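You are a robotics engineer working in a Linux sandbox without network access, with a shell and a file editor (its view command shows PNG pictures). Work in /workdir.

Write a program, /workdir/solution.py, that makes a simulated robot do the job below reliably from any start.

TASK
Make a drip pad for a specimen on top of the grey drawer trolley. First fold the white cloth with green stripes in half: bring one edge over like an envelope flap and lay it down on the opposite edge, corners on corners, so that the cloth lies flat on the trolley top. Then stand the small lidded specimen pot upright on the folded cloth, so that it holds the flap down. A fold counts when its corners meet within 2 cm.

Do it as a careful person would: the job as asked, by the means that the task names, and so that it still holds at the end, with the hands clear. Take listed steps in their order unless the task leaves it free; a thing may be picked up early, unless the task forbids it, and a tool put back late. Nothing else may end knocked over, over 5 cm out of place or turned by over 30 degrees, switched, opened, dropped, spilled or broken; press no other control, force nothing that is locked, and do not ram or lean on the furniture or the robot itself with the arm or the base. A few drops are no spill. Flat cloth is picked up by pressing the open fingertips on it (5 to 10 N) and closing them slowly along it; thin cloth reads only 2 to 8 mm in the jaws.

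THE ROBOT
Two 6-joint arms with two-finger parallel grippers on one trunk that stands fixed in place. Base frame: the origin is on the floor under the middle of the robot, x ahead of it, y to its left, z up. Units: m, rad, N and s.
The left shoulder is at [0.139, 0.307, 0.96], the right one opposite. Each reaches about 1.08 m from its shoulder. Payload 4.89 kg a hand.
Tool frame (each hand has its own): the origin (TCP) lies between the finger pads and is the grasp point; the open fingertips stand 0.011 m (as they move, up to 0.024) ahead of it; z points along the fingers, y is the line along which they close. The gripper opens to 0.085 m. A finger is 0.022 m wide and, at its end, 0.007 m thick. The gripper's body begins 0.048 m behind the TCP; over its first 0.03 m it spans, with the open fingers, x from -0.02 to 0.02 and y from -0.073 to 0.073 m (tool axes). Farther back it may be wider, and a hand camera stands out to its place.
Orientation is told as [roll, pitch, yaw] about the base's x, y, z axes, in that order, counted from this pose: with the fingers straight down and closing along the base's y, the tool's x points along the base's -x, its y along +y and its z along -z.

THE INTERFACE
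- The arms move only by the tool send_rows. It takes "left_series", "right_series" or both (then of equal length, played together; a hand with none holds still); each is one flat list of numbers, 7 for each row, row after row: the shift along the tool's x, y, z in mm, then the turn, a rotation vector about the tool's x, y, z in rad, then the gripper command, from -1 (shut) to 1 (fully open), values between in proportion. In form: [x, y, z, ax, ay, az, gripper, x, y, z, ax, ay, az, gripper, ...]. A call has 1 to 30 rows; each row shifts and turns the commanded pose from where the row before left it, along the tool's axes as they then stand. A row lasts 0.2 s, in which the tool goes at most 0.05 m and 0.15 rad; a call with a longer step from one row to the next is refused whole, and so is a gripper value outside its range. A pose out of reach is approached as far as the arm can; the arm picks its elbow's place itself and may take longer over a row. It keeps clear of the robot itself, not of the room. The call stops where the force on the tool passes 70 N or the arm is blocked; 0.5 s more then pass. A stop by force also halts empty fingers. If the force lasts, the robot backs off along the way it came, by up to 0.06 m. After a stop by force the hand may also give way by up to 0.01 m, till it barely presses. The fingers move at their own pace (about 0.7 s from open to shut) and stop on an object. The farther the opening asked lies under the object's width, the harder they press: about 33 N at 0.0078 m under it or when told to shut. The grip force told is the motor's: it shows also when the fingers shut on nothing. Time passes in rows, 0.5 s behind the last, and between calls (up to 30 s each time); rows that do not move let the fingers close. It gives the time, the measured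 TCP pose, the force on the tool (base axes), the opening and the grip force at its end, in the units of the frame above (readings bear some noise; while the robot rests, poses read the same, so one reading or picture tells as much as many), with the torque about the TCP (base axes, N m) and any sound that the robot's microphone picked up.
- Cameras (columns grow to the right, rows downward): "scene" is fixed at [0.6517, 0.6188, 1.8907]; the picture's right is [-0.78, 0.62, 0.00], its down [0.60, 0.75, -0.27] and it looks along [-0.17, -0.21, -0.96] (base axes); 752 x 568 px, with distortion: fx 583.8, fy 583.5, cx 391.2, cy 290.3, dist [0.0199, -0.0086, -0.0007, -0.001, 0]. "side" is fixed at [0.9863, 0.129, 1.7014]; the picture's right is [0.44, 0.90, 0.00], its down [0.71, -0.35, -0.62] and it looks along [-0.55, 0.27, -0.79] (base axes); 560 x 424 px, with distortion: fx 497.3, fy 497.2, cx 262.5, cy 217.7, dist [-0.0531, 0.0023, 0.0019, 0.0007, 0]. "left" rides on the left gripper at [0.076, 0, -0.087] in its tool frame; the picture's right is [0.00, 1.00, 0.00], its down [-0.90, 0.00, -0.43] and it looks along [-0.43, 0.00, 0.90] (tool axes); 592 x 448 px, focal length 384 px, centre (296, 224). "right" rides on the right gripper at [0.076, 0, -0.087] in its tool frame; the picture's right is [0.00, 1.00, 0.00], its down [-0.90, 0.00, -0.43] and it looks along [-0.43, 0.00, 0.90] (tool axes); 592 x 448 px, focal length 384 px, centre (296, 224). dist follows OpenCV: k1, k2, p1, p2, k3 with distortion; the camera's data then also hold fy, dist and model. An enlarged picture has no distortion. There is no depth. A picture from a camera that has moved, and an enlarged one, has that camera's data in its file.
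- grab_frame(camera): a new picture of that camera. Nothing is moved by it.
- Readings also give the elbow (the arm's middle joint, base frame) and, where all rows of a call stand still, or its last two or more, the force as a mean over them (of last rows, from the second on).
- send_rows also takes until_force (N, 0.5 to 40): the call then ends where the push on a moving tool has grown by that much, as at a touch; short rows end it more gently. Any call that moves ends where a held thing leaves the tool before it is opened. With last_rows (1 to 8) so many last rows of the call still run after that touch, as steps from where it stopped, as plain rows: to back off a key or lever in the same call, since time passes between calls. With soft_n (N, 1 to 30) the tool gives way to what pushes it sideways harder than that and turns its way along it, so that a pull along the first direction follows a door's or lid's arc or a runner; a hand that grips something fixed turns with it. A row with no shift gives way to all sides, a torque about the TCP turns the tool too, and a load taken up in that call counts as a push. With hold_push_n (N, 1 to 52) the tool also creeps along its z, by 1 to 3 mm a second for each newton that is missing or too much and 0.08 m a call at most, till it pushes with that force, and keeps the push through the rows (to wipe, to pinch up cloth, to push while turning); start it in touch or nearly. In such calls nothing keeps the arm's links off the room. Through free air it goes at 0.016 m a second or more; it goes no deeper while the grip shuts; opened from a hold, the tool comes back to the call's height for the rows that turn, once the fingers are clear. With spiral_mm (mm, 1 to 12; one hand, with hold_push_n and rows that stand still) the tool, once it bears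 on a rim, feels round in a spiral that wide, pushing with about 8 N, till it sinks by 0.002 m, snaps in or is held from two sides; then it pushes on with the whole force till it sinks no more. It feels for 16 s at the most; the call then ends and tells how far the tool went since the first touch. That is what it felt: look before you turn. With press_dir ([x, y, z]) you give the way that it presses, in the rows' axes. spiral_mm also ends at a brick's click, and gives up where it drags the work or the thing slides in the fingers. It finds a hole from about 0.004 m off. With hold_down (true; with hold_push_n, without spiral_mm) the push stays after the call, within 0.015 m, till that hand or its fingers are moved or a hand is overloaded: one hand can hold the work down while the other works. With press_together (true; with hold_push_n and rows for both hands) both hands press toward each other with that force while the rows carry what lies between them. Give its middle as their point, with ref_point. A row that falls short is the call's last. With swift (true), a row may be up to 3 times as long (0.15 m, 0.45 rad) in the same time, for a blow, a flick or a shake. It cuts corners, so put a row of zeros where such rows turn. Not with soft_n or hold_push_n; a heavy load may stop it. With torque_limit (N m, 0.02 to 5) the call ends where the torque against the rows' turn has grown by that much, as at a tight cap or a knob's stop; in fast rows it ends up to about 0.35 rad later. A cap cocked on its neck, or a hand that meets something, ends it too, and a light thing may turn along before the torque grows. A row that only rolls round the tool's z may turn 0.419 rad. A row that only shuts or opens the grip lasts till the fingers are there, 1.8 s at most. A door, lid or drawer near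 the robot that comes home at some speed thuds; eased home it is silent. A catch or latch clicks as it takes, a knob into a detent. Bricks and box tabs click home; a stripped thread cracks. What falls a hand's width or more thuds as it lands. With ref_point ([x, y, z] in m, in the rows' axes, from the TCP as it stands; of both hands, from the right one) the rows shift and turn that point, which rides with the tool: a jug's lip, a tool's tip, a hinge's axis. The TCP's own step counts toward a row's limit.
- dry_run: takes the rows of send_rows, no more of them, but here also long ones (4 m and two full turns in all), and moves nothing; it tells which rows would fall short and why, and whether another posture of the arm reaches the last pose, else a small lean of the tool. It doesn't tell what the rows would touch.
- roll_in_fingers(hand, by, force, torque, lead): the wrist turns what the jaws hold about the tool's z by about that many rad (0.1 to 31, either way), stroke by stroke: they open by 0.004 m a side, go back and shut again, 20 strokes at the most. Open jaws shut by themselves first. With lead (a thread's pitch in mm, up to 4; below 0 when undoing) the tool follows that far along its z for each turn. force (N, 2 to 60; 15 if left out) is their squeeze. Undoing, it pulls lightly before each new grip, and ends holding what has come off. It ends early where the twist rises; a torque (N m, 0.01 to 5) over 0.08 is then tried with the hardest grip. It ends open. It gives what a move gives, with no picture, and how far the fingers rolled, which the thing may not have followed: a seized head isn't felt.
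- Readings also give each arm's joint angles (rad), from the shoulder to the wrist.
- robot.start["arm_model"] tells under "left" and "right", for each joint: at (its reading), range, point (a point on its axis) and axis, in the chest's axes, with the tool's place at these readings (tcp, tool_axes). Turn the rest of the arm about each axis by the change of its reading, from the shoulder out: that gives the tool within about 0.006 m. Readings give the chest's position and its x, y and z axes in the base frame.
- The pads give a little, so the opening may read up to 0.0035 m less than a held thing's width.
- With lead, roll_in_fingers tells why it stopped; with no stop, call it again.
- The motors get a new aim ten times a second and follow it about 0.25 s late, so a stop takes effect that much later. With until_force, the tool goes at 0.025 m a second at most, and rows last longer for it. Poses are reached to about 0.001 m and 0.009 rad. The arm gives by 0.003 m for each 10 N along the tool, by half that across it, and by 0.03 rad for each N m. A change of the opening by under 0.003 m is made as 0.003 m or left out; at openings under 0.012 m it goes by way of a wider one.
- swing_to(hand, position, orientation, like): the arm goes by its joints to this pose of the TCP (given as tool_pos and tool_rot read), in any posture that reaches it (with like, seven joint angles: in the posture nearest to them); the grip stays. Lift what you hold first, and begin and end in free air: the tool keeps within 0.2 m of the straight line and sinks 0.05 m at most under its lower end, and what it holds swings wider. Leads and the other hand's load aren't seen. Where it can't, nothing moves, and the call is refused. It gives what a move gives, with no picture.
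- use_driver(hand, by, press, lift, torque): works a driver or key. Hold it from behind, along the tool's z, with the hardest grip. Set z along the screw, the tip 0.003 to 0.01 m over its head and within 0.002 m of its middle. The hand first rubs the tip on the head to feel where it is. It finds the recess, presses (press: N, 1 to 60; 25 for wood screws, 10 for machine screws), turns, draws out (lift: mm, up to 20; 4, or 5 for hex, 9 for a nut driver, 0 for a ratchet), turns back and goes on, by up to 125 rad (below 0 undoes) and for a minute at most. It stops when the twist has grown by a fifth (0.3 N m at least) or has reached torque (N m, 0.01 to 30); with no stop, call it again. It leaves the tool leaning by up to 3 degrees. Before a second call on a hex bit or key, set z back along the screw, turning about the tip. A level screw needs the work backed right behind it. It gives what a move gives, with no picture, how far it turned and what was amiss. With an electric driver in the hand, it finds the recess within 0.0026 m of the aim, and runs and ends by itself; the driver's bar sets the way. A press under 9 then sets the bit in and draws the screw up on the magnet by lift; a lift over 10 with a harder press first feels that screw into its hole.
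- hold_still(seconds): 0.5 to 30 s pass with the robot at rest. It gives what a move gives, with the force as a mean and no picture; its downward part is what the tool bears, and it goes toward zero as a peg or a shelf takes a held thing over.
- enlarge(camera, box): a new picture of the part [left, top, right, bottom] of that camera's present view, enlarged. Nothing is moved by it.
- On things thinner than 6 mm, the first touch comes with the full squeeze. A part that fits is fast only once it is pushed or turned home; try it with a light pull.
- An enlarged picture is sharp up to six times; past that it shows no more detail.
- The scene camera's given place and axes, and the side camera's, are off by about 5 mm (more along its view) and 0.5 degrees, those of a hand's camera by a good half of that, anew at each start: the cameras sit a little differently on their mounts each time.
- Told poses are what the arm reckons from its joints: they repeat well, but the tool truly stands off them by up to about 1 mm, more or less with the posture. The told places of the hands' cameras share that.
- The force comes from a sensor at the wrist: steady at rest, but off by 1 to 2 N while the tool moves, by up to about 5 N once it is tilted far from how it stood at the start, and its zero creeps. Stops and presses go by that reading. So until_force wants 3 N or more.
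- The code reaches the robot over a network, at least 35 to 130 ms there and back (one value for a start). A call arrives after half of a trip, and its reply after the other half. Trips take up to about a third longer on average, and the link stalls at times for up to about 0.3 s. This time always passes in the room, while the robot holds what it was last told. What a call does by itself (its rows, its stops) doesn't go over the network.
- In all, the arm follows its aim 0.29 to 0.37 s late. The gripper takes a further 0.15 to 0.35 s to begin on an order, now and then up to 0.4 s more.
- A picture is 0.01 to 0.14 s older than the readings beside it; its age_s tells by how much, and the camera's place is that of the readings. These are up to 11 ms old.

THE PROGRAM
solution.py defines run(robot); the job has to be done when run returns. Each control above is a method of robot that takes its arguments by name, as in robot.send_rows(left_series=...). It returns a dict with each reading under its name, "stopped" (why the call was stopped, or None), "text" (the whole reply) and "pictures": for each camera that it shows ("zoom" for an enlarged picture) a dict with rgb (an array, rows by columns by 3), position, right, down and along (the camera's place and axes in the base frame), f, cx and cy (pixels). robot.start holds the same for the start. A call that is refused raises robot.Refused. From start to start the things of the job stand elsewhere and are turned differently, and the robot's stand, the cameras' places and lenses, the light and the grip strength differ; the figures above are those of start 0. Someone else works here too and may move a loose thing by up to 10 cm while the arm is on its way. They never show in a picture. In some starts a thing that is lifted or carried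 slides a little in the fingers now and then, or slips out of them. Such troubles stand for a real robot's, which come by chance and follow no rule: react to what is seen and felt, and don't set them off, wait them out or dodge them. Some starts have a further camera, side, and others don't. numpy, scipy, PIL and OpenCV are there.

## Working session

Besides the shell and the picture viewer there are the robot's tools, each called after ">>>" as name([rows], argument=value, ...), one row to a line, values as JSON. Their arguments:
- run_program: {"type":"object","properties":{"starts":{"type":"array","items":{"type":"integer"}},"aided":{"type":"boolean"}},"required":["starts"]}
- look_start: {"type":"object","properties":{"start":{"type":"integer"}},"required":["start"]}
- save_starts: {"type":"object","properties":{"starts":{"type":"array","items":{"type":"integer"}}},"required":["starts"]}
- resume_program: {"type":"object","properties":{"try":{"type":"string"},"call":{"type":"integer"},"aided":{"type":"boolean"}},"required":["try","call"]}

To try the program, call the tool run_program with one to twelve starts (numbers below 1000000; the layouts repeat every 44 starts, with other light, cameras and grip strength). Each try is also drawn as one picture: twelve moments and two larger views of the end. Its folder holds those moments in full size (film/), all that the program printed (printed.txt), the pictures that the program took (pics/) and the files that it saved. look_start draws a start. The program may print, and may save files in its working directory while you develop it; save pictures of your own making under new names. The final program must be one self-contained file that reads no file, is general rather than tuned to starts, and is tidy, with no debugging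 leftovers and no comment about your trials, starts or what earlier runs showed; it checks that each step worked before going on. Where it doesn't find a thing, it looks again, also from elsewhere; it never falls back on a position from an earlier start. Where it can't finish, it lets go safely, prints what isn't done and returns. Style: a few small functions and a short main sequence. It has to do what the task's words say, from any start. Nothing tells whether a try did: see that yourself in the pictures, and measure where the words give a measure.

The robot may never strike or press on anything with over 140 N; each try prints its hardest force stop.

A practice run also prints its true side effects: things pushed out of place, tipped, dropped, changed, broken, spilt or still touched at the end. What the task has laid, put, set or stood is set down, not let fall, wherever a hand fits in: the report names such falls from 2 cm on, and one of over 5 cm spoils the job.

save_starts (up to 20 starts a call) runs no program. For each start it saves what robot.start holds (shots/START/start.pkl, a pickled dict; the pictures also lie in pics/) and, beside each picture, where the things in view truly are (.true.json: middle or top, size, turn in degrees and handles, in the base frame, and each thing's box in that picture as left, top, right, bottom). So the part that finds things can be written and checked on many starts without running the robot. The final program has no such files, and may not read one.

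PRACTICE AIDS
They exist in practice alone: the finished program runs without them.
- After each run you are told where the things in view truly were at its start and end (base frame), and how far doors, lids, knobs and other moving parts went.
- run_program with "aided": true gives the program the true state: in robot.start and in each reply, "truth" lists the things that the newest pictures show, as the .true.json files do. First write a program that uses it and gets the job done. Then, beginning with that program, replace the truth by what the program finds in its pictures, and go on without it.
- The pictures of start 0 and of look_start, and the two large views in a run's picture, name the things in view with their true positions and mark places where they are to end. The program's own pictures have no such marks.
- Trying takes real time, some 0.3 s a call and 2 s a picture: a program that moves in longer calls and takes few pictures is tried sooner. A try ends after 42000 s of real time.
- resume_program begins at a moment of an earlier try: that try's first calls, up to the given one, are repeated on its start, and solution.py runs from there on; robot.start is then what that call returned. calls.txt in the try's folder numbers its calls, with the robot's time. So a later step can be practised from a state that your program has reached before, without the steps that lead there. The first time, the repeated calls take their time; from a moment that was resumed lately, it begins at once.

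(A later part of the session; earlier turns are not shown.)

View /workdir/dev/m.png

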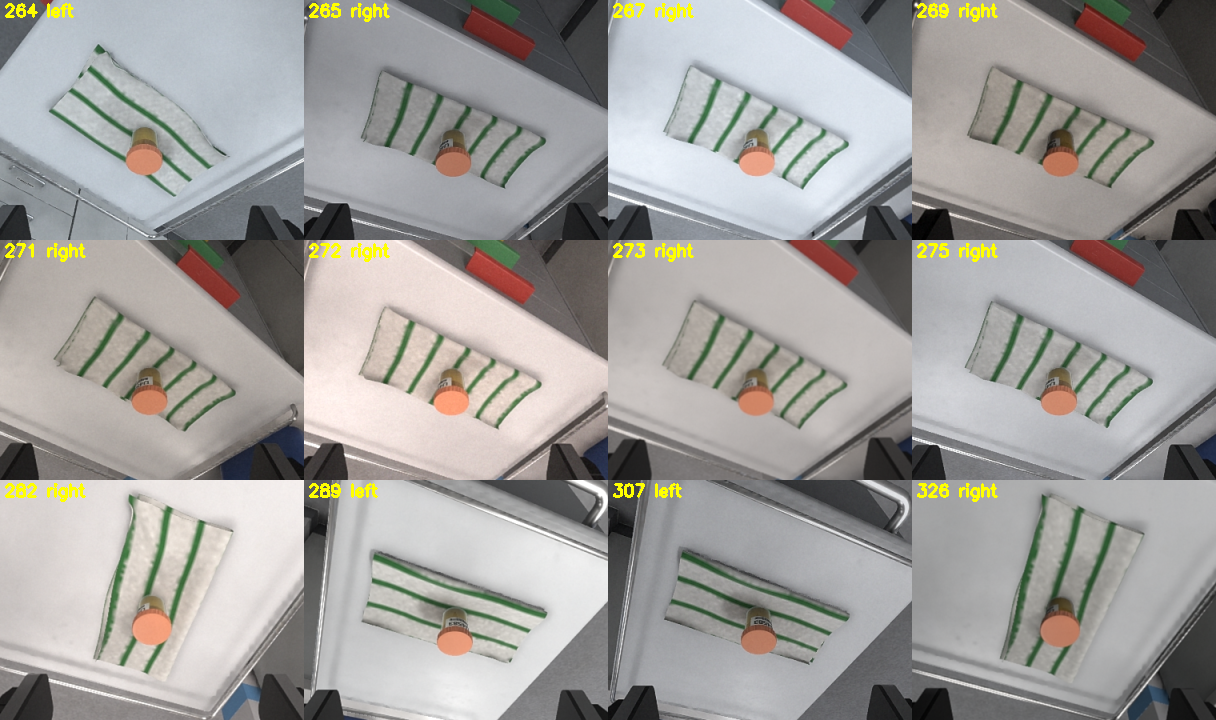

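```bash
cd /workdir && cmp solution.py dev/main.py && echo same && wc -l solution.py && cat solution.py
```

```text
same
599 solution.py
"""Fold the striped cloth in half with both hands, then stand the specimen pot on it.

Lengths are in metres, in the base frame. A pose is (fingertip position, tool axes as columns).
"""
import contextlib
import itertools

import cv2
import numpy as np
from scipy.spatial import cKDTree
from scipy.spatial.transform import Rotation

HANDS = ("left", "right")
UP = np.array([0.0, 0.0, 1.0])
SIDE = {"left": 1, "right": -1}
BASE = {hand: np.array([0.06, 0.42 * SIDE[hand], 0.96]) for hand in HANDS}
WRIST_TO_TIP, WRIST_LINK, WRIST_OFFSET = 0.266, 0.1, 0.1335
EASY_STRETCH, FULL_STRETCH = 0.725, 0.805  # shoulder to wrist; an easy stretch keeps the elbow high
FINGERTIP, HALF_FINGER, OPEN, CAMERA_TO_FINGERS = 0.024, 0.011, 0.085, 0.11

WORK_HEIGHT = 0.9  # only aims the first look; the top's height is then measured
POT_HEIGHT, LID_WIDTH, GRIP_HEIGHT = 0.069, 0.058, 0.061
CARRY_HEIGHT = 0.042  # a pot that slides down in the fingers still clears the cloth, and one that slips out falls little
PINCH_OPENING, PINCH_BITE, PINCH_INSET = 0.03, 0.022, 0.012
HEM = 0.021  # the pinched hem unrolls by this much when it is let go
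BEND = 0.008  # the length of cloth that the bend takes up
CORNER_GAP, GAP_DOUBT = 0.02, 0.02  # what is allowed, and how far off its estimate can be
# The held edge's way down: (distance before the far edge, height), as shares of the cloth's length.
# It is low enough to keep the flap taut, so that the bend only ever rolls toward the middle.
DESCENT = (0.46, 0.325), (0.28, 0.265), (0.15, 0.165), (0.093, 0.083)


class Unfinished(Exception):
    """A step could not be done."""


def unit(v):
    return v / np.linalg.norm(v)


def level(v):
    return v * [1, 1, 0]


def apart(a, b):
    return np.linalg.norm(level(a - b))


# ---------------------------------------------------------------- moving

def tool_axes(camera_side, lean=np.zeros(3)):
    """Fingers down with the camera on that side, then leaning by |lean| rad toward lean."""
    x = unit(level(camera_side))
    return Rotation.from_rotvec(np.cross(lean, UP)).as_matrix() @ np.column_stack([x, np.cross(-UP, x), -UP])


def dip(axes):
    """How far a leaning fingertip's lower corner lies under its middle."""
    return HALF_FINGER * abs(axes[2, 0])


def posture(hand, tip, fingers=-UP):
    """The arm's heading and its stretch, with the fingertips at tip and pointing that way."""
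    wrist = tip - WRIST_TO_TIP * fingers - BASE[hand]
    bearing = np.arctan2(wrist[1], wrist[0]) + SIDE[hand] * np.arcsin(min(1, WRIST_OFFSET / np.hypot(*wrist[:2])))
    heading = np.array([np.cos(bearing), np.sin(bearing), 0])
    wrist -= WRIST_LINK * unit(np.cross(fingers, np.cross(UP, heading)))
    return heading, np.hypot(wrist @ heading, wrist[2])


def lean_for(hand, tip, along=None, stretch=EASY_STRETCH):
    """The least lean that reaches tip: away from the shoulder, or along a given line."""
    away = level(tip - BASE[hand])
    away[0] = min(away[0], 2.5 * (tip[0] - 0.36))  # a wrist that reaches across must stay clear of the other shoulder
    away = unit(away) if along is None else along * np.copysign(1, along @ away)
    for angle in np.arange(0, 0.9, 0.01):
        allowed = np.interp(angle, [0.4, 0.55], [stretch, FULL_STRETCH])
        if posture(hand, tip, np.sin(angle) * away - np.cos(angle) * UP)[1] < allowed:
            break
    return angle * away


class Arms:
    """Both arms, moved to absolute poses."""

    def __init__(self, robot):
        self.robot, self.now = robot, robot.start
        self.opening = dict.fromkeys(HANDS, OPEN)
        self.mount = {hand: [mount_error(robot.start["pictures"][hand])] for hand in HANDS}

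    def pose(self, hand):
        axes = Rotation.from_euler("xyz", self.now[hand + "_tool_rot"]).as_matrix() @ np.diag([-1, 1, -1])
        return self.now[hand + "_tool_pos"] + FINGERTIP * axes[:, 2], axes

    def tip(self, hand):
        return self.pose(hand)[0]

    def width(self, hand):
        return self.now[hand + "_gripper_width"]

    def look(self, camera):
        pic = self.robot.grab_frame(camera=camera)["pictures"][camera]
        if camera in HANDS:
            self.mount[camera].append(mount_error(pic))
            pic["position"] = pic["position"] + np.median(self.mount[camera]) * np.array(pic["right"])
        return pic

    def series(self, paths):
        """The rows that lead each hand from where it is through its list of poses."""
        series = {}
        for hand, path in paths.items():
            rows = []
            for (tip, axes), (new_tip, new_axes) in zip([self.pose(hand)] + path, path):
                shift = new_tip - tip - FINGERTIP * (new_axes - axes)[:, 2]
                turn = Rotation.from_matrix(axes.T @ new_axes).as_rotvec()
                rows += [*(1000 * shift @ axes), *turn, 2 * self.opening[hand] / OPEN - 1]
            series[hand + "_series"] = [float(value) for value in rows]
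        return series

    def can_follow(self, paths):
        return "every row is in reach" in self.robot.dry_run(**self.series(paths))["text"]

    def move(self, goals, step=0.04, **how):
        """Go straight to the goals. False if a touch asked for, or a lost grip, ended the move."""
        ways = {}
        for hand, (goal, goal_axes) in goals.items():
            tip, axes = self.pose(hand)
            ways[hand] = tip, axes, goal - tip, Rotation.from_matrix(axes.T @ goal_axes).as_rotvec()
        rows = max(max(np.linalg.norm(shift) / step, np.linalg.norm(turn) / 0.13) for _, _, shift, turn in ways.values())
        shares = np.linspace(0, 1, min(int(rows) + 1, 30) + 1)[1:]
        paths = {hand: [(tip + s * shift, axes @ Rotation.from_rotvec(s * turn).as_matrix()) for s in shares]
                 for hand, (tip, axes, shift, turn) in ways.items()}
        self.now = self.robot.send_rows(**self.series(paths), **how)
        stopped = self.now["stopped"] or ""
        if "as much as was asked" in stopped or "left the tool" in stopped:
            return False
        if stopped or any(np.linalg.norm(self.tip(hand) - goals[hand][0]) > 0.015 for hand in goals):
            raise Unfinished("an arm did not get where it had to go. " + stopped)
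        return True

    def shift(self, hands, by, **how):
        return self.move({hand: (self.tip(hand) + by, self.pose(hand)[1]) for hand in hands}, **how)

    def jaws(self, hands, opening, rows=1, **how):
        """Open or close on the spot, in so many even steps."""
        series = {}
        for hand in hands:
            steps = np.linspace(self.opening[hand], opening, rows + 1)[1:]
            series[hand + "_series"] = [value for step in steps for value in [0.0] * 6 + [float(2 * step / OPEN - 1)]]
            self.opening[hand] = opening
        self.now = self.robot.send_rows(**series, **how)

    def park(self, hands, top):
        """Up and back in front of the own shoulder, with open jaws."""
        self.opening.update(dict.fromkeys(hands, OPEN))
        self.move({hand: (np.array([0.42, 0.33 * SIDE[hand], top + 0.3]), tool_axes(np.array([-1, 0, 0]))) for hand in hands})

    def view(self, hand, spot, height=0.34, back=0.25):
        """A picture of spot from above and before it, in which it lies clear of the fingers."""
        away = unit(level(spot - BASE[hand]))
        distance = np.clip(apart(spot, BASE[hand]) - back, 0.35, 0.7)
        tip = level(BASE[hand]) + distance * away + (spot[2] + height) * UP
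        lean = np.arctan2((spot - tip) @ away + 0.1, height + 0.09) - 0.36
        self.move({hand: (tip, tool_axes(-away, lean * away))})
        return self.look(hand)


# ---------------------------------------------------------------- seeing

def on_plane(pic, pixels, z):
    """Where the rays through these pixels (column, row) meet the level plane at height z."""
    lens = np.array([[pic["f"], 0, pic["cx"]], [0, pic.get("fy", pic["f"]), pic["cy"]], [0, 0, 1]])
    xy = cv2.undistortPoints(np.float64(pixels).reshape(-1, 1, 2), lens, np.float64(pic.get("dist", [0] * 5)))[:, 0]
    rays = xy[:, :1] * pic["right"] + xy[:, 1:] * pic["down"] + pic["along"]
    return pic["position"] + rays * (z - pic["position"][2]) / np.minimum(rays[:, 2:], -0.05)


def mount_error(pic):
    """How far a hand's camera sits to the right of its told place, from the line that mirrors the two fingers."""
    band = np.float32(pic["rgb"][int(pic["cy"]) + 65:int(pic["cy"]) + 95]).mean(axis=2)
    edges = np.diff(np.log(cv2.GaussianBlur(band, (0, 0), 1.5) + 8), axis=1)
    mirrored = -sum(np.convolve(line, line) for line in edges)
    errors = (pic["cx"] - (np.arange(len(mirrored)) + 1) / 2) * CAMERA_TO_FINGERS / pic["f"]
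    return errors[np.argmax(np.where(abs(errors) < 0.012, mirrored, 0))]


def pixels_of(mask):
    return np.argwhere(mask)[:, ::-1]


def colours(pic, blur):
    """Log ratios red/green and green/blue, less the colour cast, and brightness as a share of white."""
    rgb = cv2.GaussianBlur(np.float32(pic["rgb"]), (0, 0), blur) + 4
    light = rgb.mean(axis=2) / np.percentile(rgb.mean(axis=2), 95)
    ratios = -np.diff(np.log(rgb), axis=2)
    ratios -= np.median(ratios[light > 0.6], axis=0)
    return ratios[..., 0], ratios[..., 1], light


def dimmest_white(pic, z):
    """How dark white may look: a hand close above it casts a deep shadow."""
    return np.interp(pic["position"][2] - z, [0.12, 0.35], [0.35, 0.6])


def stripe_mask(pic, z):
    """The largest group of green stripes on white; None if there is none."""
    redness, yellowness, light = colours(pic, 0.8)
    green = np.minimum(-redness, yellowness)
    on_white = cv2.morphologyEx(light, cv2.MORPH_CLOSE, np.ones((61, 61))) > dimmest_white(pic, z) - 0.05
    mask = (green > 0.04 / np.clip(light, 0.1, 0.7)) & (green > 0.4 * cv2.dilate(green, np.ones((7, 7)))) & on_white
    _, labels, stats, _ = cv2.connectedComponentsWithStats(np.uint8(mask))
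    mask &= stats[labels, cv2.CC_STAT_AREA] >= 25
    if mask.sum() < 200:
        return None
    points = on_plane(pic, pixels_of(mask), z)[:, :2]
    cells = tuple(np.clip(np.int32((points - np.median(points, axis=0)) / 0.005) + 100, 0, 199).T)
    grid = np.zeros((200, 200), np.uint8)
    grid[cells] = 1
    group = cv2.connectedComponents(cv2.dilate(grid, cv2.getStructuringElement(cv2.MORPH_ELLIPSE, (13, 13))))[1][cells]
    mask[mask] = group == np.bincount(group).argmax()
    return mask


def cloth_points(pic, z):
    """The cloth as points on the plane at z: its stripes and their white, which is warmer than the top."""
    stripes = stripe_mask(pic, z)
    if stripes is None:
        return None
    redness, yellowness, light = colours(pic, 1.3)
    plane = on_plane(pic, pixels_of(np.ones_like(stripes)), z).reshape(*stripes.shape, 3)
    off_stripe = cKDTree(plane[stripes][::5]).query(plane, distance_upper_bound=0.08)[0]
    bright = light > dimmest_white(pic, z)
    between = cv2.fillConvexPoly(np.zeros(stripes.shape, np.uint8), cv2.convexHull(np.int32(pixels_of(stripes))), 1) > 0
    white, around = between & bright & (off_stripe > 0.006), ~between & bright & (off_stripe < 0.08)
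    if white.any() and around.any():
        limit = (np.median(yellowness[white]) + np.percentile(yellowness[around], 25)) / 2
        warm = bright & (yellowness > limit) & (redness < np.median(redness[white]) + 0.012) & (off_stripe < 0.055)
        warm = cv2.morphologyEx(np.uint8(warm | stripes), cv2.MORPH_OPEN, np.ones((5, 5)))
        labels = cv2.connectedComponents(cv2.erode(warm, np.ones((3, 3))) | stripes)[1]
        stripes = np.isin(labels, labels[stripes])
    return plane[stripes]


def outline(points):
    """The cloth's four corners, in order round it."""
    box = np.column_stack([cv2.boxPoints(cv2.minAreaRect(np.float32(points[:, :2]))), np.zeros(4)])
    return np.array([points[np.argmax(points @ (unit(box[i] - box[i - 1]) + unit(box[i] - box[i - 3])))] for i in range(4)])


def flat_corners(pic, z, folded):
    """The corners of the square cloth if it is seen whole and flat, open or folded in half; else None."""
    points = cloth_points(pic, z)
    if points is None:
        return None
    corners = outline(points)
    sides = np.sort(np.linalg.norm(corners - np.roll(corners, 1, axis=0), axis=1))
    return corners if sides[3] > 0.2 and np.ptp(sides / [1, 1, 1 + folded, 1 + folded]) < 0.03 else None


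def plane_height(pic, other):
    """The cloth's height, from how its corners shift between two pictures taken side by side; None if they disagree."""
    seen = [cloth_points(view, WORK_HEIGHT) for view in (pic, other)]
    if any(points is None for points in seen):
        return None
    first, second = map(outline, seen)
    shift = np.median(second[cKDTree(second).query(first)[1]] - first, axis=0)
    step, eye = other["position"] - pic["position"], pic["position"][2]
    share = shift @ step / (step @ step)
    return eye - (eye - WORK_HEIGHT) / (1 - share) if apart(shift, share * step) < 0.006 else None


def corner_near(points, expected, toward, within):
    """The cloth's corner that points toward there; None unless it lies that near the expected place."""
    if points is None:
        return None
    near = points[np.linalg.norm(level(points - expected), axis=1) < within + 0.03]
    corner = near[np.argmax(near @ toward)] if len(near) else None
    return corner if corner is not None and apart(corner, expected) < within else None


def pot_in(pic, top):
    """The middle of the upright pot's foot, found from the far half of its orange lid; None if not seen."""
    redness, yellowness, light = colours(pic, 0.8)
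    orange = (redness > 0.18) & (redness < 0.9) & (yellowness > 0.03) & (yellowness < 1.2 * redness) & (light > 0.25)
    orange = cv2.morphologyEx(np.uint8(orange), cv2.MORPH_OPEN, np.ones((5, 5)))
    for rim in sorted(cv2.findContours(orange, cv2.RETR_EXTERNAL, cv2.CHAIN_APPROX_NONE)[0], key=len, reverse=True):
        points = on_plane(pic, rim, top + POT_HEIGHT)
        depth = points @ unit(level(points.mean(axis=0) - pic["position"]))
        far = points[depth > depth.max() - 0.55 * LID_WIDTH, :2]
        middle = np.linalg.lstsq(np.column_stack([2 * far, np.ones(len(far))]), (far ** 2).sum(axis=1), rcond=None)[0][:2]
        radii = np.linalg.norm(far - middle, axis=1)
        if abs(2 * radii.mean() / LID_WIDTH - 1) < 0.12 and radii.std() < 0.0015:
            return np.array([*middle, top])
    return None


# ---------------------------------------------------------------- the cloth

def nearest_hand(*spots):
    return min(HANDS, key=lambda hand: max(apart(spot, BASE[hand]) for spot in spots))


def glimpses(arms, top):
    """Pictures to search: from every camera as it stands, then from the hands looking round."""
    for camera in sorted(arms.robot.start["pictures"], key=HANDS.count):
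        yield arms.look(camera)
    for hand in HANDS:
        arms.park(HANDS, top)
        yield arms.look("scene")
        for bearing in SIDE[hand] * np.array([-0.5, 0.1]):
            yield arms.view(hand, level(BASE[hand]) + [0.8 * np.cos(bearing), 0.8 * np.sin(bearing), top])


def find_cloth(arms):
    """The four corners of the cloth lying open, and the height that they were seen from."""
    for glimpse in glimpses(arms, WORK_HEIGHT):
        points = cloth_points(glimpse, WORK_HEIGHT)
        if points is None:
            continue
        middle = outline(points).mean(axis=0)
        hand = nearest_hand(middle)
        arms.park([other for other in HANDS if other != hand], middle[2])
        pic = arms.view(hand, middle)
        arms.shift([hand], 0.1 * SIDE[hand] * np.array(pic["right"]))
        top = plane_height(pic, arms.look(hand))
        corners = None if top is None else flat_corners(pic, top, folded=False)
        if corners is not None:
            return corners, pic["position"][2]
    raise Unfinished("the cloth was not found lying open.")


class Fold:
    """The fold that takes two corners, one in each hand, across to the opposite ones."""

    def __init__(self, left, right, middle):
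        edge, span = unit(left - right), 2 * middle - left - right
        self.top, self.shear = middle[2], span @ edge
        self.length, self.across = apart(span, self.shear * edge), unit(span - self.shear * edge)
        self.corner = {"left": left, "right": right}
        self.outward = {hand: SIDE[hand] * edge for hand in HANDS}
        # Lifting the edge draws the far edge nearer; it is drawn till the hands reach it upright.
        for self.draw in np.linspace(0, self.length / 2, 7):
            ends = {hand: self.spot(hand) + (self.length - self.draw) * self.across + 0.02 * UP for hand in HANDS}
            if not any(lean_for(hand, ends[hand]).any() for hand in HANDS):
                break
        # A wrist cannot roll so far that its camera faces straight away from the shoulder.
        facing = {hand: max(posture(hand, tip)[0] @ self.outward[hand] for tip in (self.spot(hand), ends[hand])) for hand in HANDS}
        self.camera = {hand: self.outward[hand] * (1 if facing[hand] < 0.9 else -1) for hand in HANDS}
        self.paths = {hand: [self.pose(hand, self.spot(hand) + 0.1 * UP), self.pinch_pose(hand, self.spot(hand)),
                             self.pose(hand, self.spot(hand) + self.crest()), self.pose(hand, ends[hand])] for hand in HANDS}
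        # The pinch needs reach to spare, as the corners are only roughly known yet.
        spare = {hand: self.spot(hand) + 0.02 * unit(level(self.spot(hand) - BASE[hand])) for hand in HANDS}
        pinch_lean = max(np.linalg.norm(self.pinch_lean(hand, spare[hand])) for hand in HANDS)
        end_lean = max(np.linalg.norm(lean_for(hand, ends[hand])) for hand in HANDS)
        self.cost = 3 * pinch_lean + end_lean + 0.5 * (1 - edge[1]) - 0.1 * self.across[0]

    def spot(self, hand):
        """Where the fingertips stand to pinch; leaning ones pinch with their lower corners and slide as they press."""
        spot = self.corner[hand] - PINCH_INSET * self.outward[hand]
        lean = self.pinch_lean(hand, spot)
        return spot + HALF_FINGER * lean * (1 / max(np.linalg.norm(lean), 0.15) - 0.7)

    def crest(self):
        """The held edge's shift at its highest."""
        return (0.3 * self.length - self.draw) * self.across + 0.42 * self.length * UP

    def pose(self, hand, tip):
        axes = tool_axes(self.camera[hand], lean_for(hand, tip))
        return tip + dip(axes) * UP, axes

    def pinch_lean(self, hand, tip):
        """The jaws close across the edge, so they may only lean along it."""
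        return lean_for(hand, tip, self.outward[hand], FULL_STRETCH)

    def pinch_pose(self, hand, tip):
        return tip, tool_axes(self.camera[hand], self.pinch_lean(hand, tip))


def plan_fold(arms, corners):
    """The easiest fold that both arms can carry out."""
    folds = [Fold(corners[i], corners[(i + way) % 4], corners.mean(axis=0)) for i in range(4) for way in (1, -1)]
    for fold in sorted(folds, key=lambda fold: fold.cost):
        if fold.outward["left"][1] > -0.2 and arms.can_follow(fold.paths):
            return fold
    raise Unfinished("the two hands cannot reach any edge of the cloth.")


def carry(arms, fold, tips, step=0.015):
    """Move both hands' fingertips. False if the cloth left them on the way."""
    return arms.move({hand: fold.pose(hand, tips[hand]) for hand in HANDS}, step=step)


def pinch_spot(arms, hand, fold):
    """Where this hand's fingertips must stand to straddle the edge beside its corner; None if not seen."""
    outward, points = fold.outward[hand], cloth_points(arms.look(hand), fold.top)
    corner = corner_near(points, fold.corner[hand], outward - fold.across, 0.04)
    if corner is None:
        return None
    fold.corner[hand] = corner
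    return fold.spot(hand) + (PINCH_BITE - PINCH_OPENING / 2) * fold.across


def touch_corners(arms, fold):
    """Set the fingertips down across the edge at both corners, which tells the top's height. True if they stand right."""
    arms.opening.update(dict.fromkeys(HANDS, PINCH_OPENING))
    carry(arms, fold, {hand: fold.spot(hand) + 0.1 * UP for hand in HANDS}, step=0.04)
    spots = {hand: pinch_spot(arms, hand, fold) for hand in HANDS}
    for height in (0.045, 0.012, 0.012):
        if any(spot is None for spot in spots.values()):
            break
        arms.move({hand: fold.pinch_pose(hand, spots[hand] + height * UP) for hand in HANDS}, step=0.02)
        if arms.shift(HANDS, -(height + 0.04) * UP, step=0.005, until_force=3):
            break
        fold.top = min(tip[2] - dip(axes) for tip, axes in map(arms.pose, HANDS)) + 0.001
        spots = {hand: pinch_spot(arms, hand, fold) for hand in HANDS}
        if all(spots[hand] is not None and abs((spots[hand] - arms.tip(hand)) @ fold.across) < 0.003
               and apart(spots[hand], arms.tip(hand)) < 0.006 for hand in HANDS):
            return True
        arms.shift(HANDS, 0.012 * UP)
    return False


def holds_cloth(arms):
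    return min(arms.width(hand) for hand in HANDS) > 0.0005


def pick_up_edge(arms, fold):
    """Pinch both corners and lift them a little. Returns where they were taken, or None with empty hands."""
    if touch_corners(arms, fold):
        arms.jaws(HANDS, PINCH_OPENING, rows=3, hold_push_n=7)
        arms.jaws(HANDS, 0, rows=3, hold_push_n=7)
        taken = {hand: level(arms.tip(hand)) + fold.top * UP for hand in HANDS}
        lifted = {hand: taken[hand] + 0.04 * UP + 0.01 * fold.across for hand in HANDS}
        if holds_cloth(arms) and carry(arms, fold, lifted, step=0.01) and holds_cloth(arms):
            return taken
        carry(arms, fold, {hand: taken[hand] + 0.006 * UP for hand in HANDS})
        arms.jaws(HANDS, PINCH_OPENING)
    carry(arms, fold, {hand: arms.tip(hand) + 0.1 * UP for hand in HANDS}, step=0.03)
    return None


def hover(arms, fold, short, height, step):
    """Move the hands so far short of the far corners and so high above them, as far apart as they pinched."""
    edge = unit(fold.far["left"] - fold.far["right"])
    across = unit(fold.across - (fold.across @ edge) * edge)
    middle = (fold.far["left"] + fold.far["right"]) / 2 - short * across + height * UP
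    return carry(arms, fold, {hand: middle + fold.along[hand] * edge for hand in HANDS}, step)


def lay_flap(arms, fold, taken):
    """Bring the held edge over, steering by the far corners, and let go."""
    edge, middle = fold.outward["left"], (fold.corner["left"] + fold.corner["right"]) / 2
    fold.far = {hand: fold.corner[hand] + (fold.length - fold.draw) * fold.across + fold.shear * edge for hand in HANDS}
    # The corners of a skewed cloth meet best if the flap keeps most of the skew.
    fold.along = {hand: (taken[hand] - middle) @ edge - 0.8 * fold.shear for hand in HANDS}
    held = carry(arms, fold, {hand: taken[hand] + fold.crest() for hand in HANDS}, step=0.02)
    sightings = {hand: [] for hand in HANDS}
    for (short, height), within in zip(fold.length * np.array(DESCENT), (0.05, 0.04, 0.025, 0.025)):
        if not (held and hover(arms, fold, short, height, step=0.012) and holds_cloth(arms)):
            raise Unfinished("a corner slipped out of the fingers.")
        for hand in HANDS:
            points = cloth_points(arms.look(hand), fold.top)
            seen = corner_near(points, fold.far[hand], fold.outward[hand] + fold.across, within)
            if seen is not None:
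                sightings[hand].append(seen)
                fold.far[hand] = np.median(sightings[hand][-3:], axis=0)
    hover(arms, fold, HEM, 0.013, step=0.012)
    arms.jaws(HANDS, 0.016)
    for height in 0.021, 0.05:
        hover(arms, fold, 0, height, step=0.008)


def smooth_flap(arms, fold):
    """Stroke the pinched corners flat with shut fingertips, just clear of the two layers."""
    arms.opening.update(dict.fromkeys(HANDS, 0))
    for short, height, step in (0.04, 0.04, 0.015), (0.035, 0.012, 0.012), (0.015, 0.005, 0.006), (-0.004, 0.004, 0.006), (-0.004, 0.04, 0.02):
        hover(arms, fold, short, height, step)


def check_fold(arms, fold):
    """Draw back and see at both ends that the flap neither juts out nor stops short. Returns the pad's middle."""
    arms.opening.update(dict.fromkeys(HANDS, OPEN))
    hover(arms, fold, *fold.length * np.array(DESCENT[0]), step=0.03)
    ends = []
    for hand, far in fold.far.items():
        points = cloth_points(arms.look(hand), fold.top + 0.003)
        tip = corner_near(points, far, fold.outward[hand] + fold.across, 0.08)
        bend = corner_near(points, far - fold.length / 2 * fold.across, fold.outward[hand] - fold.across, 0.08)
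        if tip is None or bend is None:
            raise Unfinished("the folded cloth's ends were not found.")
        gap = abs(2 * (tip - bend) @ fold.across + BEND - fold.length)
        print(f"By the pad's width, the {hand} corners lie about {100 * gap:.1f} cm apart.")
        if gap > CORNER_GAP + GAP_DOUBT:
            raise Unfinished("the fold's corners do not meet, and the pot is not on it.")
        ends += [tip, bend]
    return level(np.mean(ends, axis=0)) + fold.top * UP


def fold_cloth(arms):
    """Fold the cloth in half and return the middle of the pad."""
    for _ in range(5):
        corners, eye = find_cloth(arms)
        fold = plan_fold(arms, corners)
        taken = pick_up_edge(arms, fold)
        if taken:
            fold.length *= (eye - fold.top) / (eye - corners[0, 2])
            lay_flap(arms, fold, taken)
            smooth_flap(arms, fold)
            return check_fold(arms, fold)
        arms.park(HANDS, fold.top)
    raise Unfinished("the cloth's corners could not be picked up.")


# ---------------------------------------------------------------- the pot

def find_pot(arms, pad):
    for glimpse in glimpses(arms, pad[2]):
        pot = pot_in(glimpse, pad[2])
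        if pot is not None and apart(pot, pad) < 0.5:
            return pot
    raise Unfinished("the pot was not found standing upright.")


def find_pad(arms, hand, pad):
    """The middle of the folded cloth as it lies now, looking first where it lay."""
    for glimpse in itertools.chain([arms.view(hand, pad)], glimpses(arms, pad[2])):
        corners = flat_corners(glimpse, pad[2], folded=True)
        if corners is not None:
            return corners.mean(axis=0)
    raise Unfinished("the cloth was no longer found lying folded.")


def grip_pot(arms, hand, pot, axes):
    """Take the pot by its lid, so that the fingertips stay above the trolley's rail. True if it is held."""
    grip = GRIP_HEIGHT * UP + FINGERTIP * axes[:, 2]
    for _ in range(3):
        arms.move({hand: (pot + grip - 0.085 * axes[:, 2], axes)})
        seen = pot_in(arms.look(hand), pot[2])
        if seen is None:
            return False
        pot, moved = seen, apart(seen, pot)
        if moved < 0.004:
            break
    if not arms.move({hand: (pot + grip, axes)}, step=0.005, until_force=5):
        return False
    arms.jaws([hand], LID_WIDTH - 0.008, rows=2)
    return abs(arms.width(hand) - LID_WIDTH) < 0.005


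def move_pot(arms, pot, pad):
    """Carry the pot low over to the pad, set it down by touch and draw the hand back."""
    hand = nearest_hand(pot, pad)
    farther = max((pot, pad), key=lambda spot: apart(spot, BASE[hand])) + 0.08 * UP
    axes = tool_axes(BASE[hand] - farther, lean_for(hand, farther, stretch=0.79))
    arms.park([other for other in HANDS if other != hand], pad[2])
    arms.move({hand: (arms.tip(hand) + max(0, pad[2] + 0.13 - arms.tip(hand)[2]) * UP, arms.pose(hand)[1])})
    if grip_pot(arms, hand, pot, axes) and arms.shift([hand], CARRY_HEIGHT * UP, step=0.008) \
            and arms.shift([hand], level(pad + FINGERTIP * axes[:, 2] - arms.tip(hand)), step=0.012):
        arms.shift([hand], -(CARRY_HEIGHT + 0.01) * UP, step=0.003, until_force=3)
    arms.jaws([hand], OPEN)
    arms.shift([hand], -0.095 * axes[:, 2], step=0.015)
    return hand


def stand_pot(arms, pad):
    """Stand the pot in the middle of the pad, and see that it stands there."""
    pot = find_pot(arms, pad)
    for _ in range(12):
        hand = move_pot(arms, pot, pad)
        pot = pot_in(arms.look(hand), pad[2])
        pad = find_pad(arms, hand, pad)
        if pot is None:
            pot = find_pot(arms, pad)
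        if apart(pot, pad) < 0.025:
            return
    raise Unfinished("the pot is not standing on the folded cloth.")


def let_go(arms):
    """Set down whatever is held, open the jaws and lift the hands clear."""
    holding = [hand for hand in HANDS if arms.width(hand) > arms.opening[hand] + 0.001]
    if holding:
        with contextlib.suppress(Unfinished):
            arms.shift(holding, -0.15 * UP, step=0.005, until_force=3)
        arms.jaws(holding, OPEN)
    arms.shift(HANDS, 0.1 * UP)


def run(robot):
    arms = Arms(robot)
    try:
        pad = fold_cloth(arms)
        stand_pot(arms, pad)
        arms.park(HANDS, pad[2])
        print("The pot stands on the folded cloth.")
    except (Unfinished, robot.Refused) as trouble:
        print("Not done:", trouble)
        with contextlib.suppress(Unfinished, robot.Refused):
            let_go(arms)
```

>>> run_program(starts=[312,320,321,322,324,325,327,328,330,334,335,336])

```text
start 312: the program ran to its end; ended at 135 s after 81 calls; force stops 0; side effects: none; picture: runs/035_start312/film.png
truly, at the start (base frame, m): cleaning cloth middle [0.948, 0.024, 0.916], its own corners [[0.787, 0.177, 0.917], [0.796, -0.125, 0.918], [1.099, -0.123, 0.917], [1.091, 0.179, 0.917]], 100% lying open; sample trolley top top [0.947, 0.025, 0.915], turned -90.0 degrees; urine pot middle [0.945, -0.2, 0.949], turned 0.0 degrees
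truly, at the end (base frame, m): cleaning cloth middle [0.873, 0.014, 0.917], its own corners [[0.936, 0.177, 0.916], [0.952, -0.118, 0.929], [0.95, -0.137, 0.917], [0.938, 0.166, 0.917]], 53% lying open; sample trolley top top [0.947, 0.025, 0.915], turned -90.0 degrees; urine pot middle [0.873, 0.015, 0.951], turned 1.0 degrees
truly, parts that move: top sample trolley drawer slides from 0 (shut) to 355 (open) mm: 0 at the start, 0 to 0 on the way, 0 at the end; second sample trolley drawer slides from 0 (shut) to 355 (open) mm: 0 at the start, 0 to 0 on the way, 0 at the end
By the pad's width, the left corners lie about 0.3 cm apart.
By the pad's width, the right corners lie about 0.0 cm apart.
The pot stands on the folded cloth.

start 320: the program ran to its end; ended at 109 s after 72 calls; force stops 0; side effects: none; picture: runs/035_start320/film.png
truly, at the start (base frame, m): cleaning cloth middle [0.813, 0.076, 0.916], its own corners [[0.652, 0.229, 0.917], [0.661, -0.073, 0.918], [0.964, -0.071, 0.917], [0.956, 0.231, 0.917]], 100% lying open; sample trolley top top [0.812, 0.077, 0.915], turned -90.0 degrees; urine pot middle [0.81, -0.148, 0.949], turned 0.0 degrees; top sample trolley drawer middle [0.706, 0.077, 0.783], slid to 0.0 (shut 0.0, open 0.355)
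truly, at the end (base frame, m): cleaning cloth middle [0.746, 0.064, 0.917], its own corners [[0.813, 0.221, 0.917], [0.822, -0.077, 0.922], [0.827, -0.083, 0.917], [0.815, 0.219, 0.916]], 53% lying open; sample trolley top top [0.812, 0.077, 0.915], turned -90.0 degrees; urine pot middle [0.75, 0.071, 0.951], turned -4.0 degrees
truly, parts that move: top sample trolley drawer slides from 0 (shut) to 355 (open) mm: 0 at the start, 0 to 0 on the way, 0 at the end; second sample trolley drawer slides from 0 (shut) to 355 (open) mm: 0 at the start, 0 to 0 on the way, 0 at the end
By the pad's width, the left corners lie about 0.2 cm apart.
By the pad's width, the right corners lie about 0.9 cm apart.
The pot stands on the folded cloth.

start 321: the program ran to its end; ended at 100 s after 71 calls; force stops 0; side effects: none; picture: runs/035_start321/film.png
truly, at the start (base frame, m): cleaning cloth middle [0.73, 0.024, 0.916], its own corners [[0.569, 0.177, 0.917], [0.578, -0.125, 0.918], [0.881, -0.123, 0.917], [0.873, 0.179, 0.917]], 100% lying open; sample trolley top top [0.729, 0.025, 0.915], turned -90.0 degrees; urine pot middle [0.727, -0.2, 0.949], turned 0.0 degrees
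truly, at the end (base frame, m): cleaning cloth middle [0.715, 0.028, 0.917], its own corners [[0.777, 0.186, 0.926], [0.796, -0.108, 0.916], [0.793, -0.121, 0.917], [0.78, 0.182, 0.916]], 53% lying open; sample trolley top top [0.729, 0.025, 0.915], turned -90.0 degrees; urine pot middle [0.717, 0.03, 0.951], turned 2.0 degrees
truly, parts that move: top sample trolley drawer slides from 0 (shut) to 355 (open) mm: 0 at the start, 0 to 0 on the way, 0 at the end; second sample trolley drawer slides from 0 (shut) to 355 (open) mm: 0 at the start, 0 to 0 on the way, 0 at the end
By the pad's width, the left corners lie about 0.6 cm apart.
By the pad's width, the right corners lie about 1.0 cm apart.
The pot stands on the folded cloth.

start 322: the program ran to its end; ended at 93 s after 60 calls; force stops 0; side effects: none; picture: runs/035_start322/film.png
truly, at the start (base frame, m): cleaning cloth middle [0.881, 0.024, 0.916], its own corners [[0.72, 0.177, 0.917], [0.729, -0.125, 0.918], [1.032, -0.123, 0.917], [1.024, 0.179, 0.917]], 100% lying open; sample trolley top top [0.88, 0.025, 0.915], turned -90.0 degrees; urine pot middle [0.878, -0.2, 0.949], turned 0.0 degrees; top sample trolley drawer middle [0.774, 0.025, 0.783], slid to 0.0 (shut 0.0, open 0.355)
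truly, at the end (base frame, m): cleaning cloth middle [0.806, 0.021, 0.917], its own corners [[0.873, 0.175, 0.926], [0.883, -0.122, 0.919], [0.882, -0.127, 0.917], [0.873, 0.176, 0.916]], 52% lying open; sample trolley top top [0.88, 0.025, 0.915], turned -90.0 degrees; urine pot middle [0.807, 0.02, 0.951], turned 2.0 degrees
truly, parts that move: top sample trolley drawer slides from 0 (shut) to 355 (open) mm: 0 at the start, 0 to 0 on the way, 0 at the end; cool box lid turns from 0 (shut) to 105 (open) degrees: -0 at the start, -0 to -0 on the way, -0 at the end; second sample trolley drawer slides from 0 (shut) to 355 (open) mm: 0 at the start, 0 to 0 on the way, 0 at the end
By the pad's width, the left corners lie about 0.3 cm apart.
By the pad's width, the right corners lie about 0.6 cm apart.
The pot stands on the folded cloth.

start 324: the program ran to its end; ended at 110 s after 69 calls; force stops 0; side effects: none; picture: runs/035_start324/film.png
truly, at the start (base frame, m): cleaning cloth middle [0.763, -0.118, 0.916], its own corners [[0.602, 0.035, 0.917], [0.611, -0.267, 0.918], [0.914, -0.265, 0.917], [0.906, 0.037, 0.917]], 100% lying open; sample trolley top top [0.762, -0.117, 0.915], turned -90.0 degrees; urine pot middle [0.76, -0.342, 0.949], turned 0.0 degrees; top sample trolley drawer middle [0.656, -0.117, 0.783], slid to 0.0 (shut 0.0, open 0.355)
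truly, at the end (base frame, m): cleaning cloth middle [0.691, -0.123, 0.917], its own corners [[0.755, 0.036, 0.926], [0.773, -0.263, 0.923], [0.772, -0.269, 0.916], [0.753, 0.033, 0.916]], 52% lying open; sample trolley top top [0.762, -0.117, 0.915], turned -90.0 degrees; urine pot middle [0.699, -0.118, 0.951], turned -1.0 degrees; cool box lid middle [0.749, 0.62, 1.175], turned to -0.0 degrees (shut 0.0, open 105.0)
truly, parts that move: top sample trolley drawer slides from 0 (shut) to 355 (open) mm: 0 at the start, 0 to 0 on the way, 0 at the end; cool box lid turns from 0 (shut) to 105 (open) degrees: -0 at the start, -0 to -0 on the way, -0 at the end; second sample trolley drawer slides from 0 (shut) to 355 (open) mm: 0 at the start, 0 to 0 on the way, 0 at the end
By the pad's width, the left corners lie about 1.5 cm apart.
By the pad's width, the right corners lie about 0.4 cm apart.
The pot stands on the folded cloth.

start 325: the program ran to its end; ended at 88 s after 60 calls; force stops 0; side effects: none; picture: runs/035_start325/film.png
truly, at the start (base frame, m): cleaning cloth middle [0.906, 0.024, 0.916], its own corners [[0.745, 0.177, 0.917], [0.754, -0.125, 0.918], [1.057, -0.123, 0.917], [1.049, 0.179, 0.917]], 100% lying open; sample trolley top top [0.905, 0.025, 0.915], turned -90.0 degrees; urine pot middle [0.903, -0.2, 0.949], turned 0.0 degrees; top sample trolley drawer middle [0.799, 0.025, 0.783], slid to 0.0 (shut 0.0, open 0.355)
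truly, at the end (base frame, m): cleaning cloth middle [0.834, 0.028, 0.917], its own corners [[0.899, 0.183, 0.926], [0.916, -0.112, 0.916], [0.914, -0.119, 0.917], [0.897, 0.184, 0.916]], 52% lying open; sample trolley top top [0.905, 0.025, 0.915], turned -90.0 degrees; urine pot middle [0.835, 0.029, 0.951], turned 2.0 degrees; cool box lid middle [0.699, 0.67, 1.175], turned to -0.0 degrees (shut 0.0, open 105.0)
truly, parts that move: top sample trolley drawer slides from 0 (shut) to 355 (open) mm: 0 at the start, 0 to 0 on the way, 0 at the end; second sample trolley drawer slides from 0 (shut) to 355 (open) mm: 0 at the start, 0 to 0 on the way, 0 at the end; cool box lid turns from 0 (shut) to 105 (open) degrees: -0 at the start, -0 to -0 on the way, -0 at the end
By the pad's width, the left corners lie about 1.5 cm apart.
By the pad's width, the right corners lie about 0.6 cm apart.
The pot stands on the folded cloth.

start 327: the program ran to its end; ended at 93 s after 60 calls; force stops 0; side effects: none; picture: runs/035_start327/film.png
truly, at the start (base frame, m): cleaning cloth middle [0.875, 0.074, 0.916], its own corners [[0.714, 0.227, 0.917], [0.723, -0.075, 0.918], [1.026, -0.073, 0.917], [1.018, 0.229, 0.917]], 100% lying open; sample trolley top top [0.874, 0.075, 0.915], turned -90.0 degrees; urine pot middle [0.872, -0.15, 0.949], turned 0.0 degrees; cool box lid middle [0.799, 0.72, 1.175], turned to -0.0 degrees (shut 0.0, open 105.0); cool box middle [0.8, 0.72, 0.994], turned -90.0 degrees
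truly, at the end (base frame, m): cleaning cloth middle [0.804, 0.071, 0.917], its own corners [[0.878, 0.227, 0.921], [0.884, -0.069, 0.916], [0.88, -0.078, 0.916], [0.87, 0.225, 0.916]], 52% lying open; sample trolley top top [0.874, 0.075, 0.915], turned -90.0 degrees; urine pot middle [0.802, 0.07, 0.951], turned 4.0 degrees
truly, parts that move: cool box lid turns from 0 (shut) to 105 (open) degrees: -0 at the start, -0 to -0 on the way, -0 at the end; top sample trolley drawer slides from 0 (shut) to 355 (open) mm: 0 at the start, 0 to 0 on the way, 0 at the end; second sample trolley drawer slides from 0 (shut) to 355 (open) mm: 0 at the start, 0 to 0 on the way, 0 at the end
By the pad's width, the left corners lie about 1.8 cm apart.
By the pad's width, the right corners lie about 0.5 cm apart.
The pot stands on the folded cloth.

start 328: the program ran to its end; ended at 104 s after 71 calls; force stops 0; side effects: none; picture: runs/035_start328/film.png
truly, at the start (base frame, m): cleaning cloth middle [0.893, 0.074, 0.916], its own corners [[0.732, 0.227, 0.917], [0.741, -0.075, 0.918], [1.044, -0.073, 0.917], [1.036, 0.229, 0.917]], 100% lying open; sample trolley top top [0.892, 0.075, 0.915], turned -90.0 degrees; urine pot middle [0.89, -0.15, 0.949], turned 0.0 degrees
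truly, at the end (base frame, m): cleaning cloth middle [0.819, 0.072, 0.917], its own corners [[0.887, 0.228, 0.926], [0.894, -0.071, 0.919], [0.894, -0.077, 0.917], [0.886, 0.226, 0.916]], 52% lying open; sample trolley top top [0.892, 0.075, 0.915], turned -90.0 degrees; urine pot middle [0.82, 0.074, 0.951], turned 1.0 degrees
truly, parts that move: top sample trolley drawer slides from 0 (shut) to 355 (open) mm: 0 at the start, 0 to 0 on the way, 0 at the end; second sample trolley drawer slides from 0 (shut) to 355 (open) mm: 0 at the start, 0 to 0 on the way, 0 at the end
By the pad's width, the left corners lie about 0.7 cm apart.
By the pad's width, the right corners lie about 0.4 cm apart.
The pot stands on the folded cloth.

start 330: the program ran to its end; ended at 89 s after 78 calls; force stops 0; side effects: none; picture: runs/035_start330/film.png
truly, at the start (base frame, m): cleaning cloth middle [0.701, -0.026, 0.916], its own corners [[0.54, 0.127, 0.917], [0.549, -0.175, 0.918], [0.852, -0.173, 0.917], [0.844, 0.129, 0.917]], 100% lying open; sample trolley top top [0.7, -0.025, 0.915], turned -90.0 degrees; urine pot middle [0.698, -0.25, 0.949], turned 0.0 degrees; top sample trolley drawer middle [0.594, -0.025, 0.783], slid to 0.0 (shut 0.0, open 0.355)
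truly, at the end (base frame, m): cleaning cloth middle [0.689, -0.024, 0.916], its own corners [[0.533, 0.125, 0.923], [0.538, -0.173, 0.918], [0.84, -0.171, 0.917], [0.831, 0.132, 0.917]], 100% lying open; sample trolley top top [0.7, -0.025, 0.915], turned -90.0 degrees; urine pot middle [0.698, -0.25, 0.949], turned 0.0 degrees
truly, parts that move: top sample trolley drawer slides from 0 (shut) to 355 (open) mm: 0 at the start, 0 to 0 on the way, 0 at the end; second sample trolley drawer slides from 0 (shut) to 355 (open) mm: 0 at the start, 0 to 0 on the way, 0 at the end; cool box lid turns from 0 (shut) to 105 (open) degrees: -0 at the start, -0 to -0 on the way, -0 at the end; cool box handle turns from -96 (shut) to 96 (open) degrees: -96 at the start, -96 to -96 on the way, -96 at the end
Not done: the cloth was not found lying open.

start 334: the program ran to its end; ended at 104 s after 73 calls; force stops 0; side effects: none; picture: runs/035_start334/film.png
truly, at the start (base frame, m): cleaning cloth middle [0.763, 0.159, 0.916], its own corners [[0.602, 0.312, 0.917], [0.611, 0.01, 0.918], [0.914, 0.012, 0.917], [0.906, 0.314, 0.917]], 100% lying open; sample trolley top top [0.762, 0.16, 0.915], turned -90.0 degrees; urine pot middle [0.76, -0.065, 0.949], turned 0.0 degrees; top sample trolley drawer middle [0.656, 0.16, 0.783], slid to 0.0 (shut 0.0, open 0.355); cool box lid middle [0.749, 0.72, 1.175], turned to -0.0 degrees (shut 0.0, open 105.0); cool box middle [0.75, 0.72, 0.994], turned -90.0 degrees
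truly, at the end (base frame, m): cleaning cloth middle [0.685, 0.158, 0.917], its own corners [[0.747, 0.316, 0.926], [0.758, 0.016, 0.926], [0.765, 0.01, 0.916], [0.753, 0.313, 0.917]], 53% lying open; sample trolley top top [0.762, 0.16, 0.915], turned -90.0 degrees; urine pot middle [0.687, 0.158, 0.951], turned 4.0 degrees
truly, parts that move: top sample trolley drawer slides from 0 (shut) to 355 (open) mm: 0 at the start, 0 to 0 on the way, 0 at the end; cool box lid turns from 0 (shut) to 105 (open) degrees: -0 at the start, -0 to -0 on the way, -0 at the end; second sample trolley drawer slides from 0 (shut) to 355 (open) mm: 0 at the start, 0 to 0 on the way, 0 at the end; cool box handle turns from -96 (shut) to 96 (open) degrees: -96 at the start, -96 to -96 on the way, -96 at the end
By the pad's width, the left corners lie about 0.3 cm apart.
By the pad's width, the right corners lie about 0.8 cm apart.
The pot stands on the folded cloth.

start 335: the program ran to its end; ended at 83 s after 58 calls; force stops 0; side effects: none; picture: runs/035_start335/film.png
truly, at the start (base frame, m): cleaning cloth middle [0.612, 0.024, 0.916], its own corners [[0.451, 0.177, 0.917], [0.46, -0.125, 0.918], [0.763, -0.123, 0.917], [0.755, 0.179, 0.917]], 100% lying open; sample trolley top top [0.611, 0.025, 0.915], turned -90.0 degrees; urine pot middle [0.609, -0.2, 0.949], turned 0.0 degrees
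truly, at the end (base frame, m): cleaning cloth middle [0.677, 0.027, 0.917], its own corners [[0.736, 0.187, 0.926], [0.759, -0.107, 0.919], [0.758, -0.12, 0.916], [0.741, 0.182, 0.916]], 53% lying open; sample trolley top top [0.611, 0.025, 0.915], turned -90.0 degrees; urine pot middle [0.676, 0.028, 0.951], turned -7.0 degrees
truly, parts that move: top sample trolley drawer slides from 0 (shut) to 355 (open) mm: 0 at the start, 0 to 0 on the way, 0 at the end
By the pad's width, the left corners lie about 0.6 cm apart.
By the pad's width, the right corners lie about 0.4 cm apart.
The pot stands on the folded cloth.

start 336: the program ran to its end; ended at 106 s after 71 calls; force stops 0; side effects: none; picture: runs/035_start336/film.png
truly, at the start (base frame, m): cleaning cloth middle [0.836, 0.074, 0.916], its own corners [[0.675, 0.227, 0.917], [0.684, -0.075, 0.918], [0.987, -0.073, 0.917], [0.979, 0.229, 0.917]], 100% lying open; sample trolley top top [0.835, 0.075, 0.915], turned -90.0 degrees; urine pot middle [0.833, -0.15, 0.949], turned 0.0 degrees; top sample trolley drawer middle [0.729, 0.075, 0.783], slid to 0.0 (shut 0.0, open 0.355)
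truly, at the end (base frame, m): cleaning cloth middle [0.763, 0.075, 0.917], its own corners [[0.827, 0.232, 0.926], [0.837, -0.068, 0.926], [0.841, -0.073, 0.916], [0.829, 0.229, 0.916]], 52% lying open; sample trolley top top [0.835, 0.075, 0.915], turned -90.0 degrees; urine pot middle [0.767, 0.077, 0.951], turned -4.0 degrees
truly, parts that move: top sample trolley drawer slides from 0 (shut) to 355 (open) mm: 0 at the start, 0 to 0 on the way, 0 at the end; second sample trolley drawer slides from 0 (shut) to 355 (open) mm: 0 at the start, 0 to 0 on the way, 0 at the end
By the pad's width, the left corners lie about 0.6 cm apart.
By the pad's width, the right corners lie about 0.2 cm apart.
The pot stands on the folded cloth.
```

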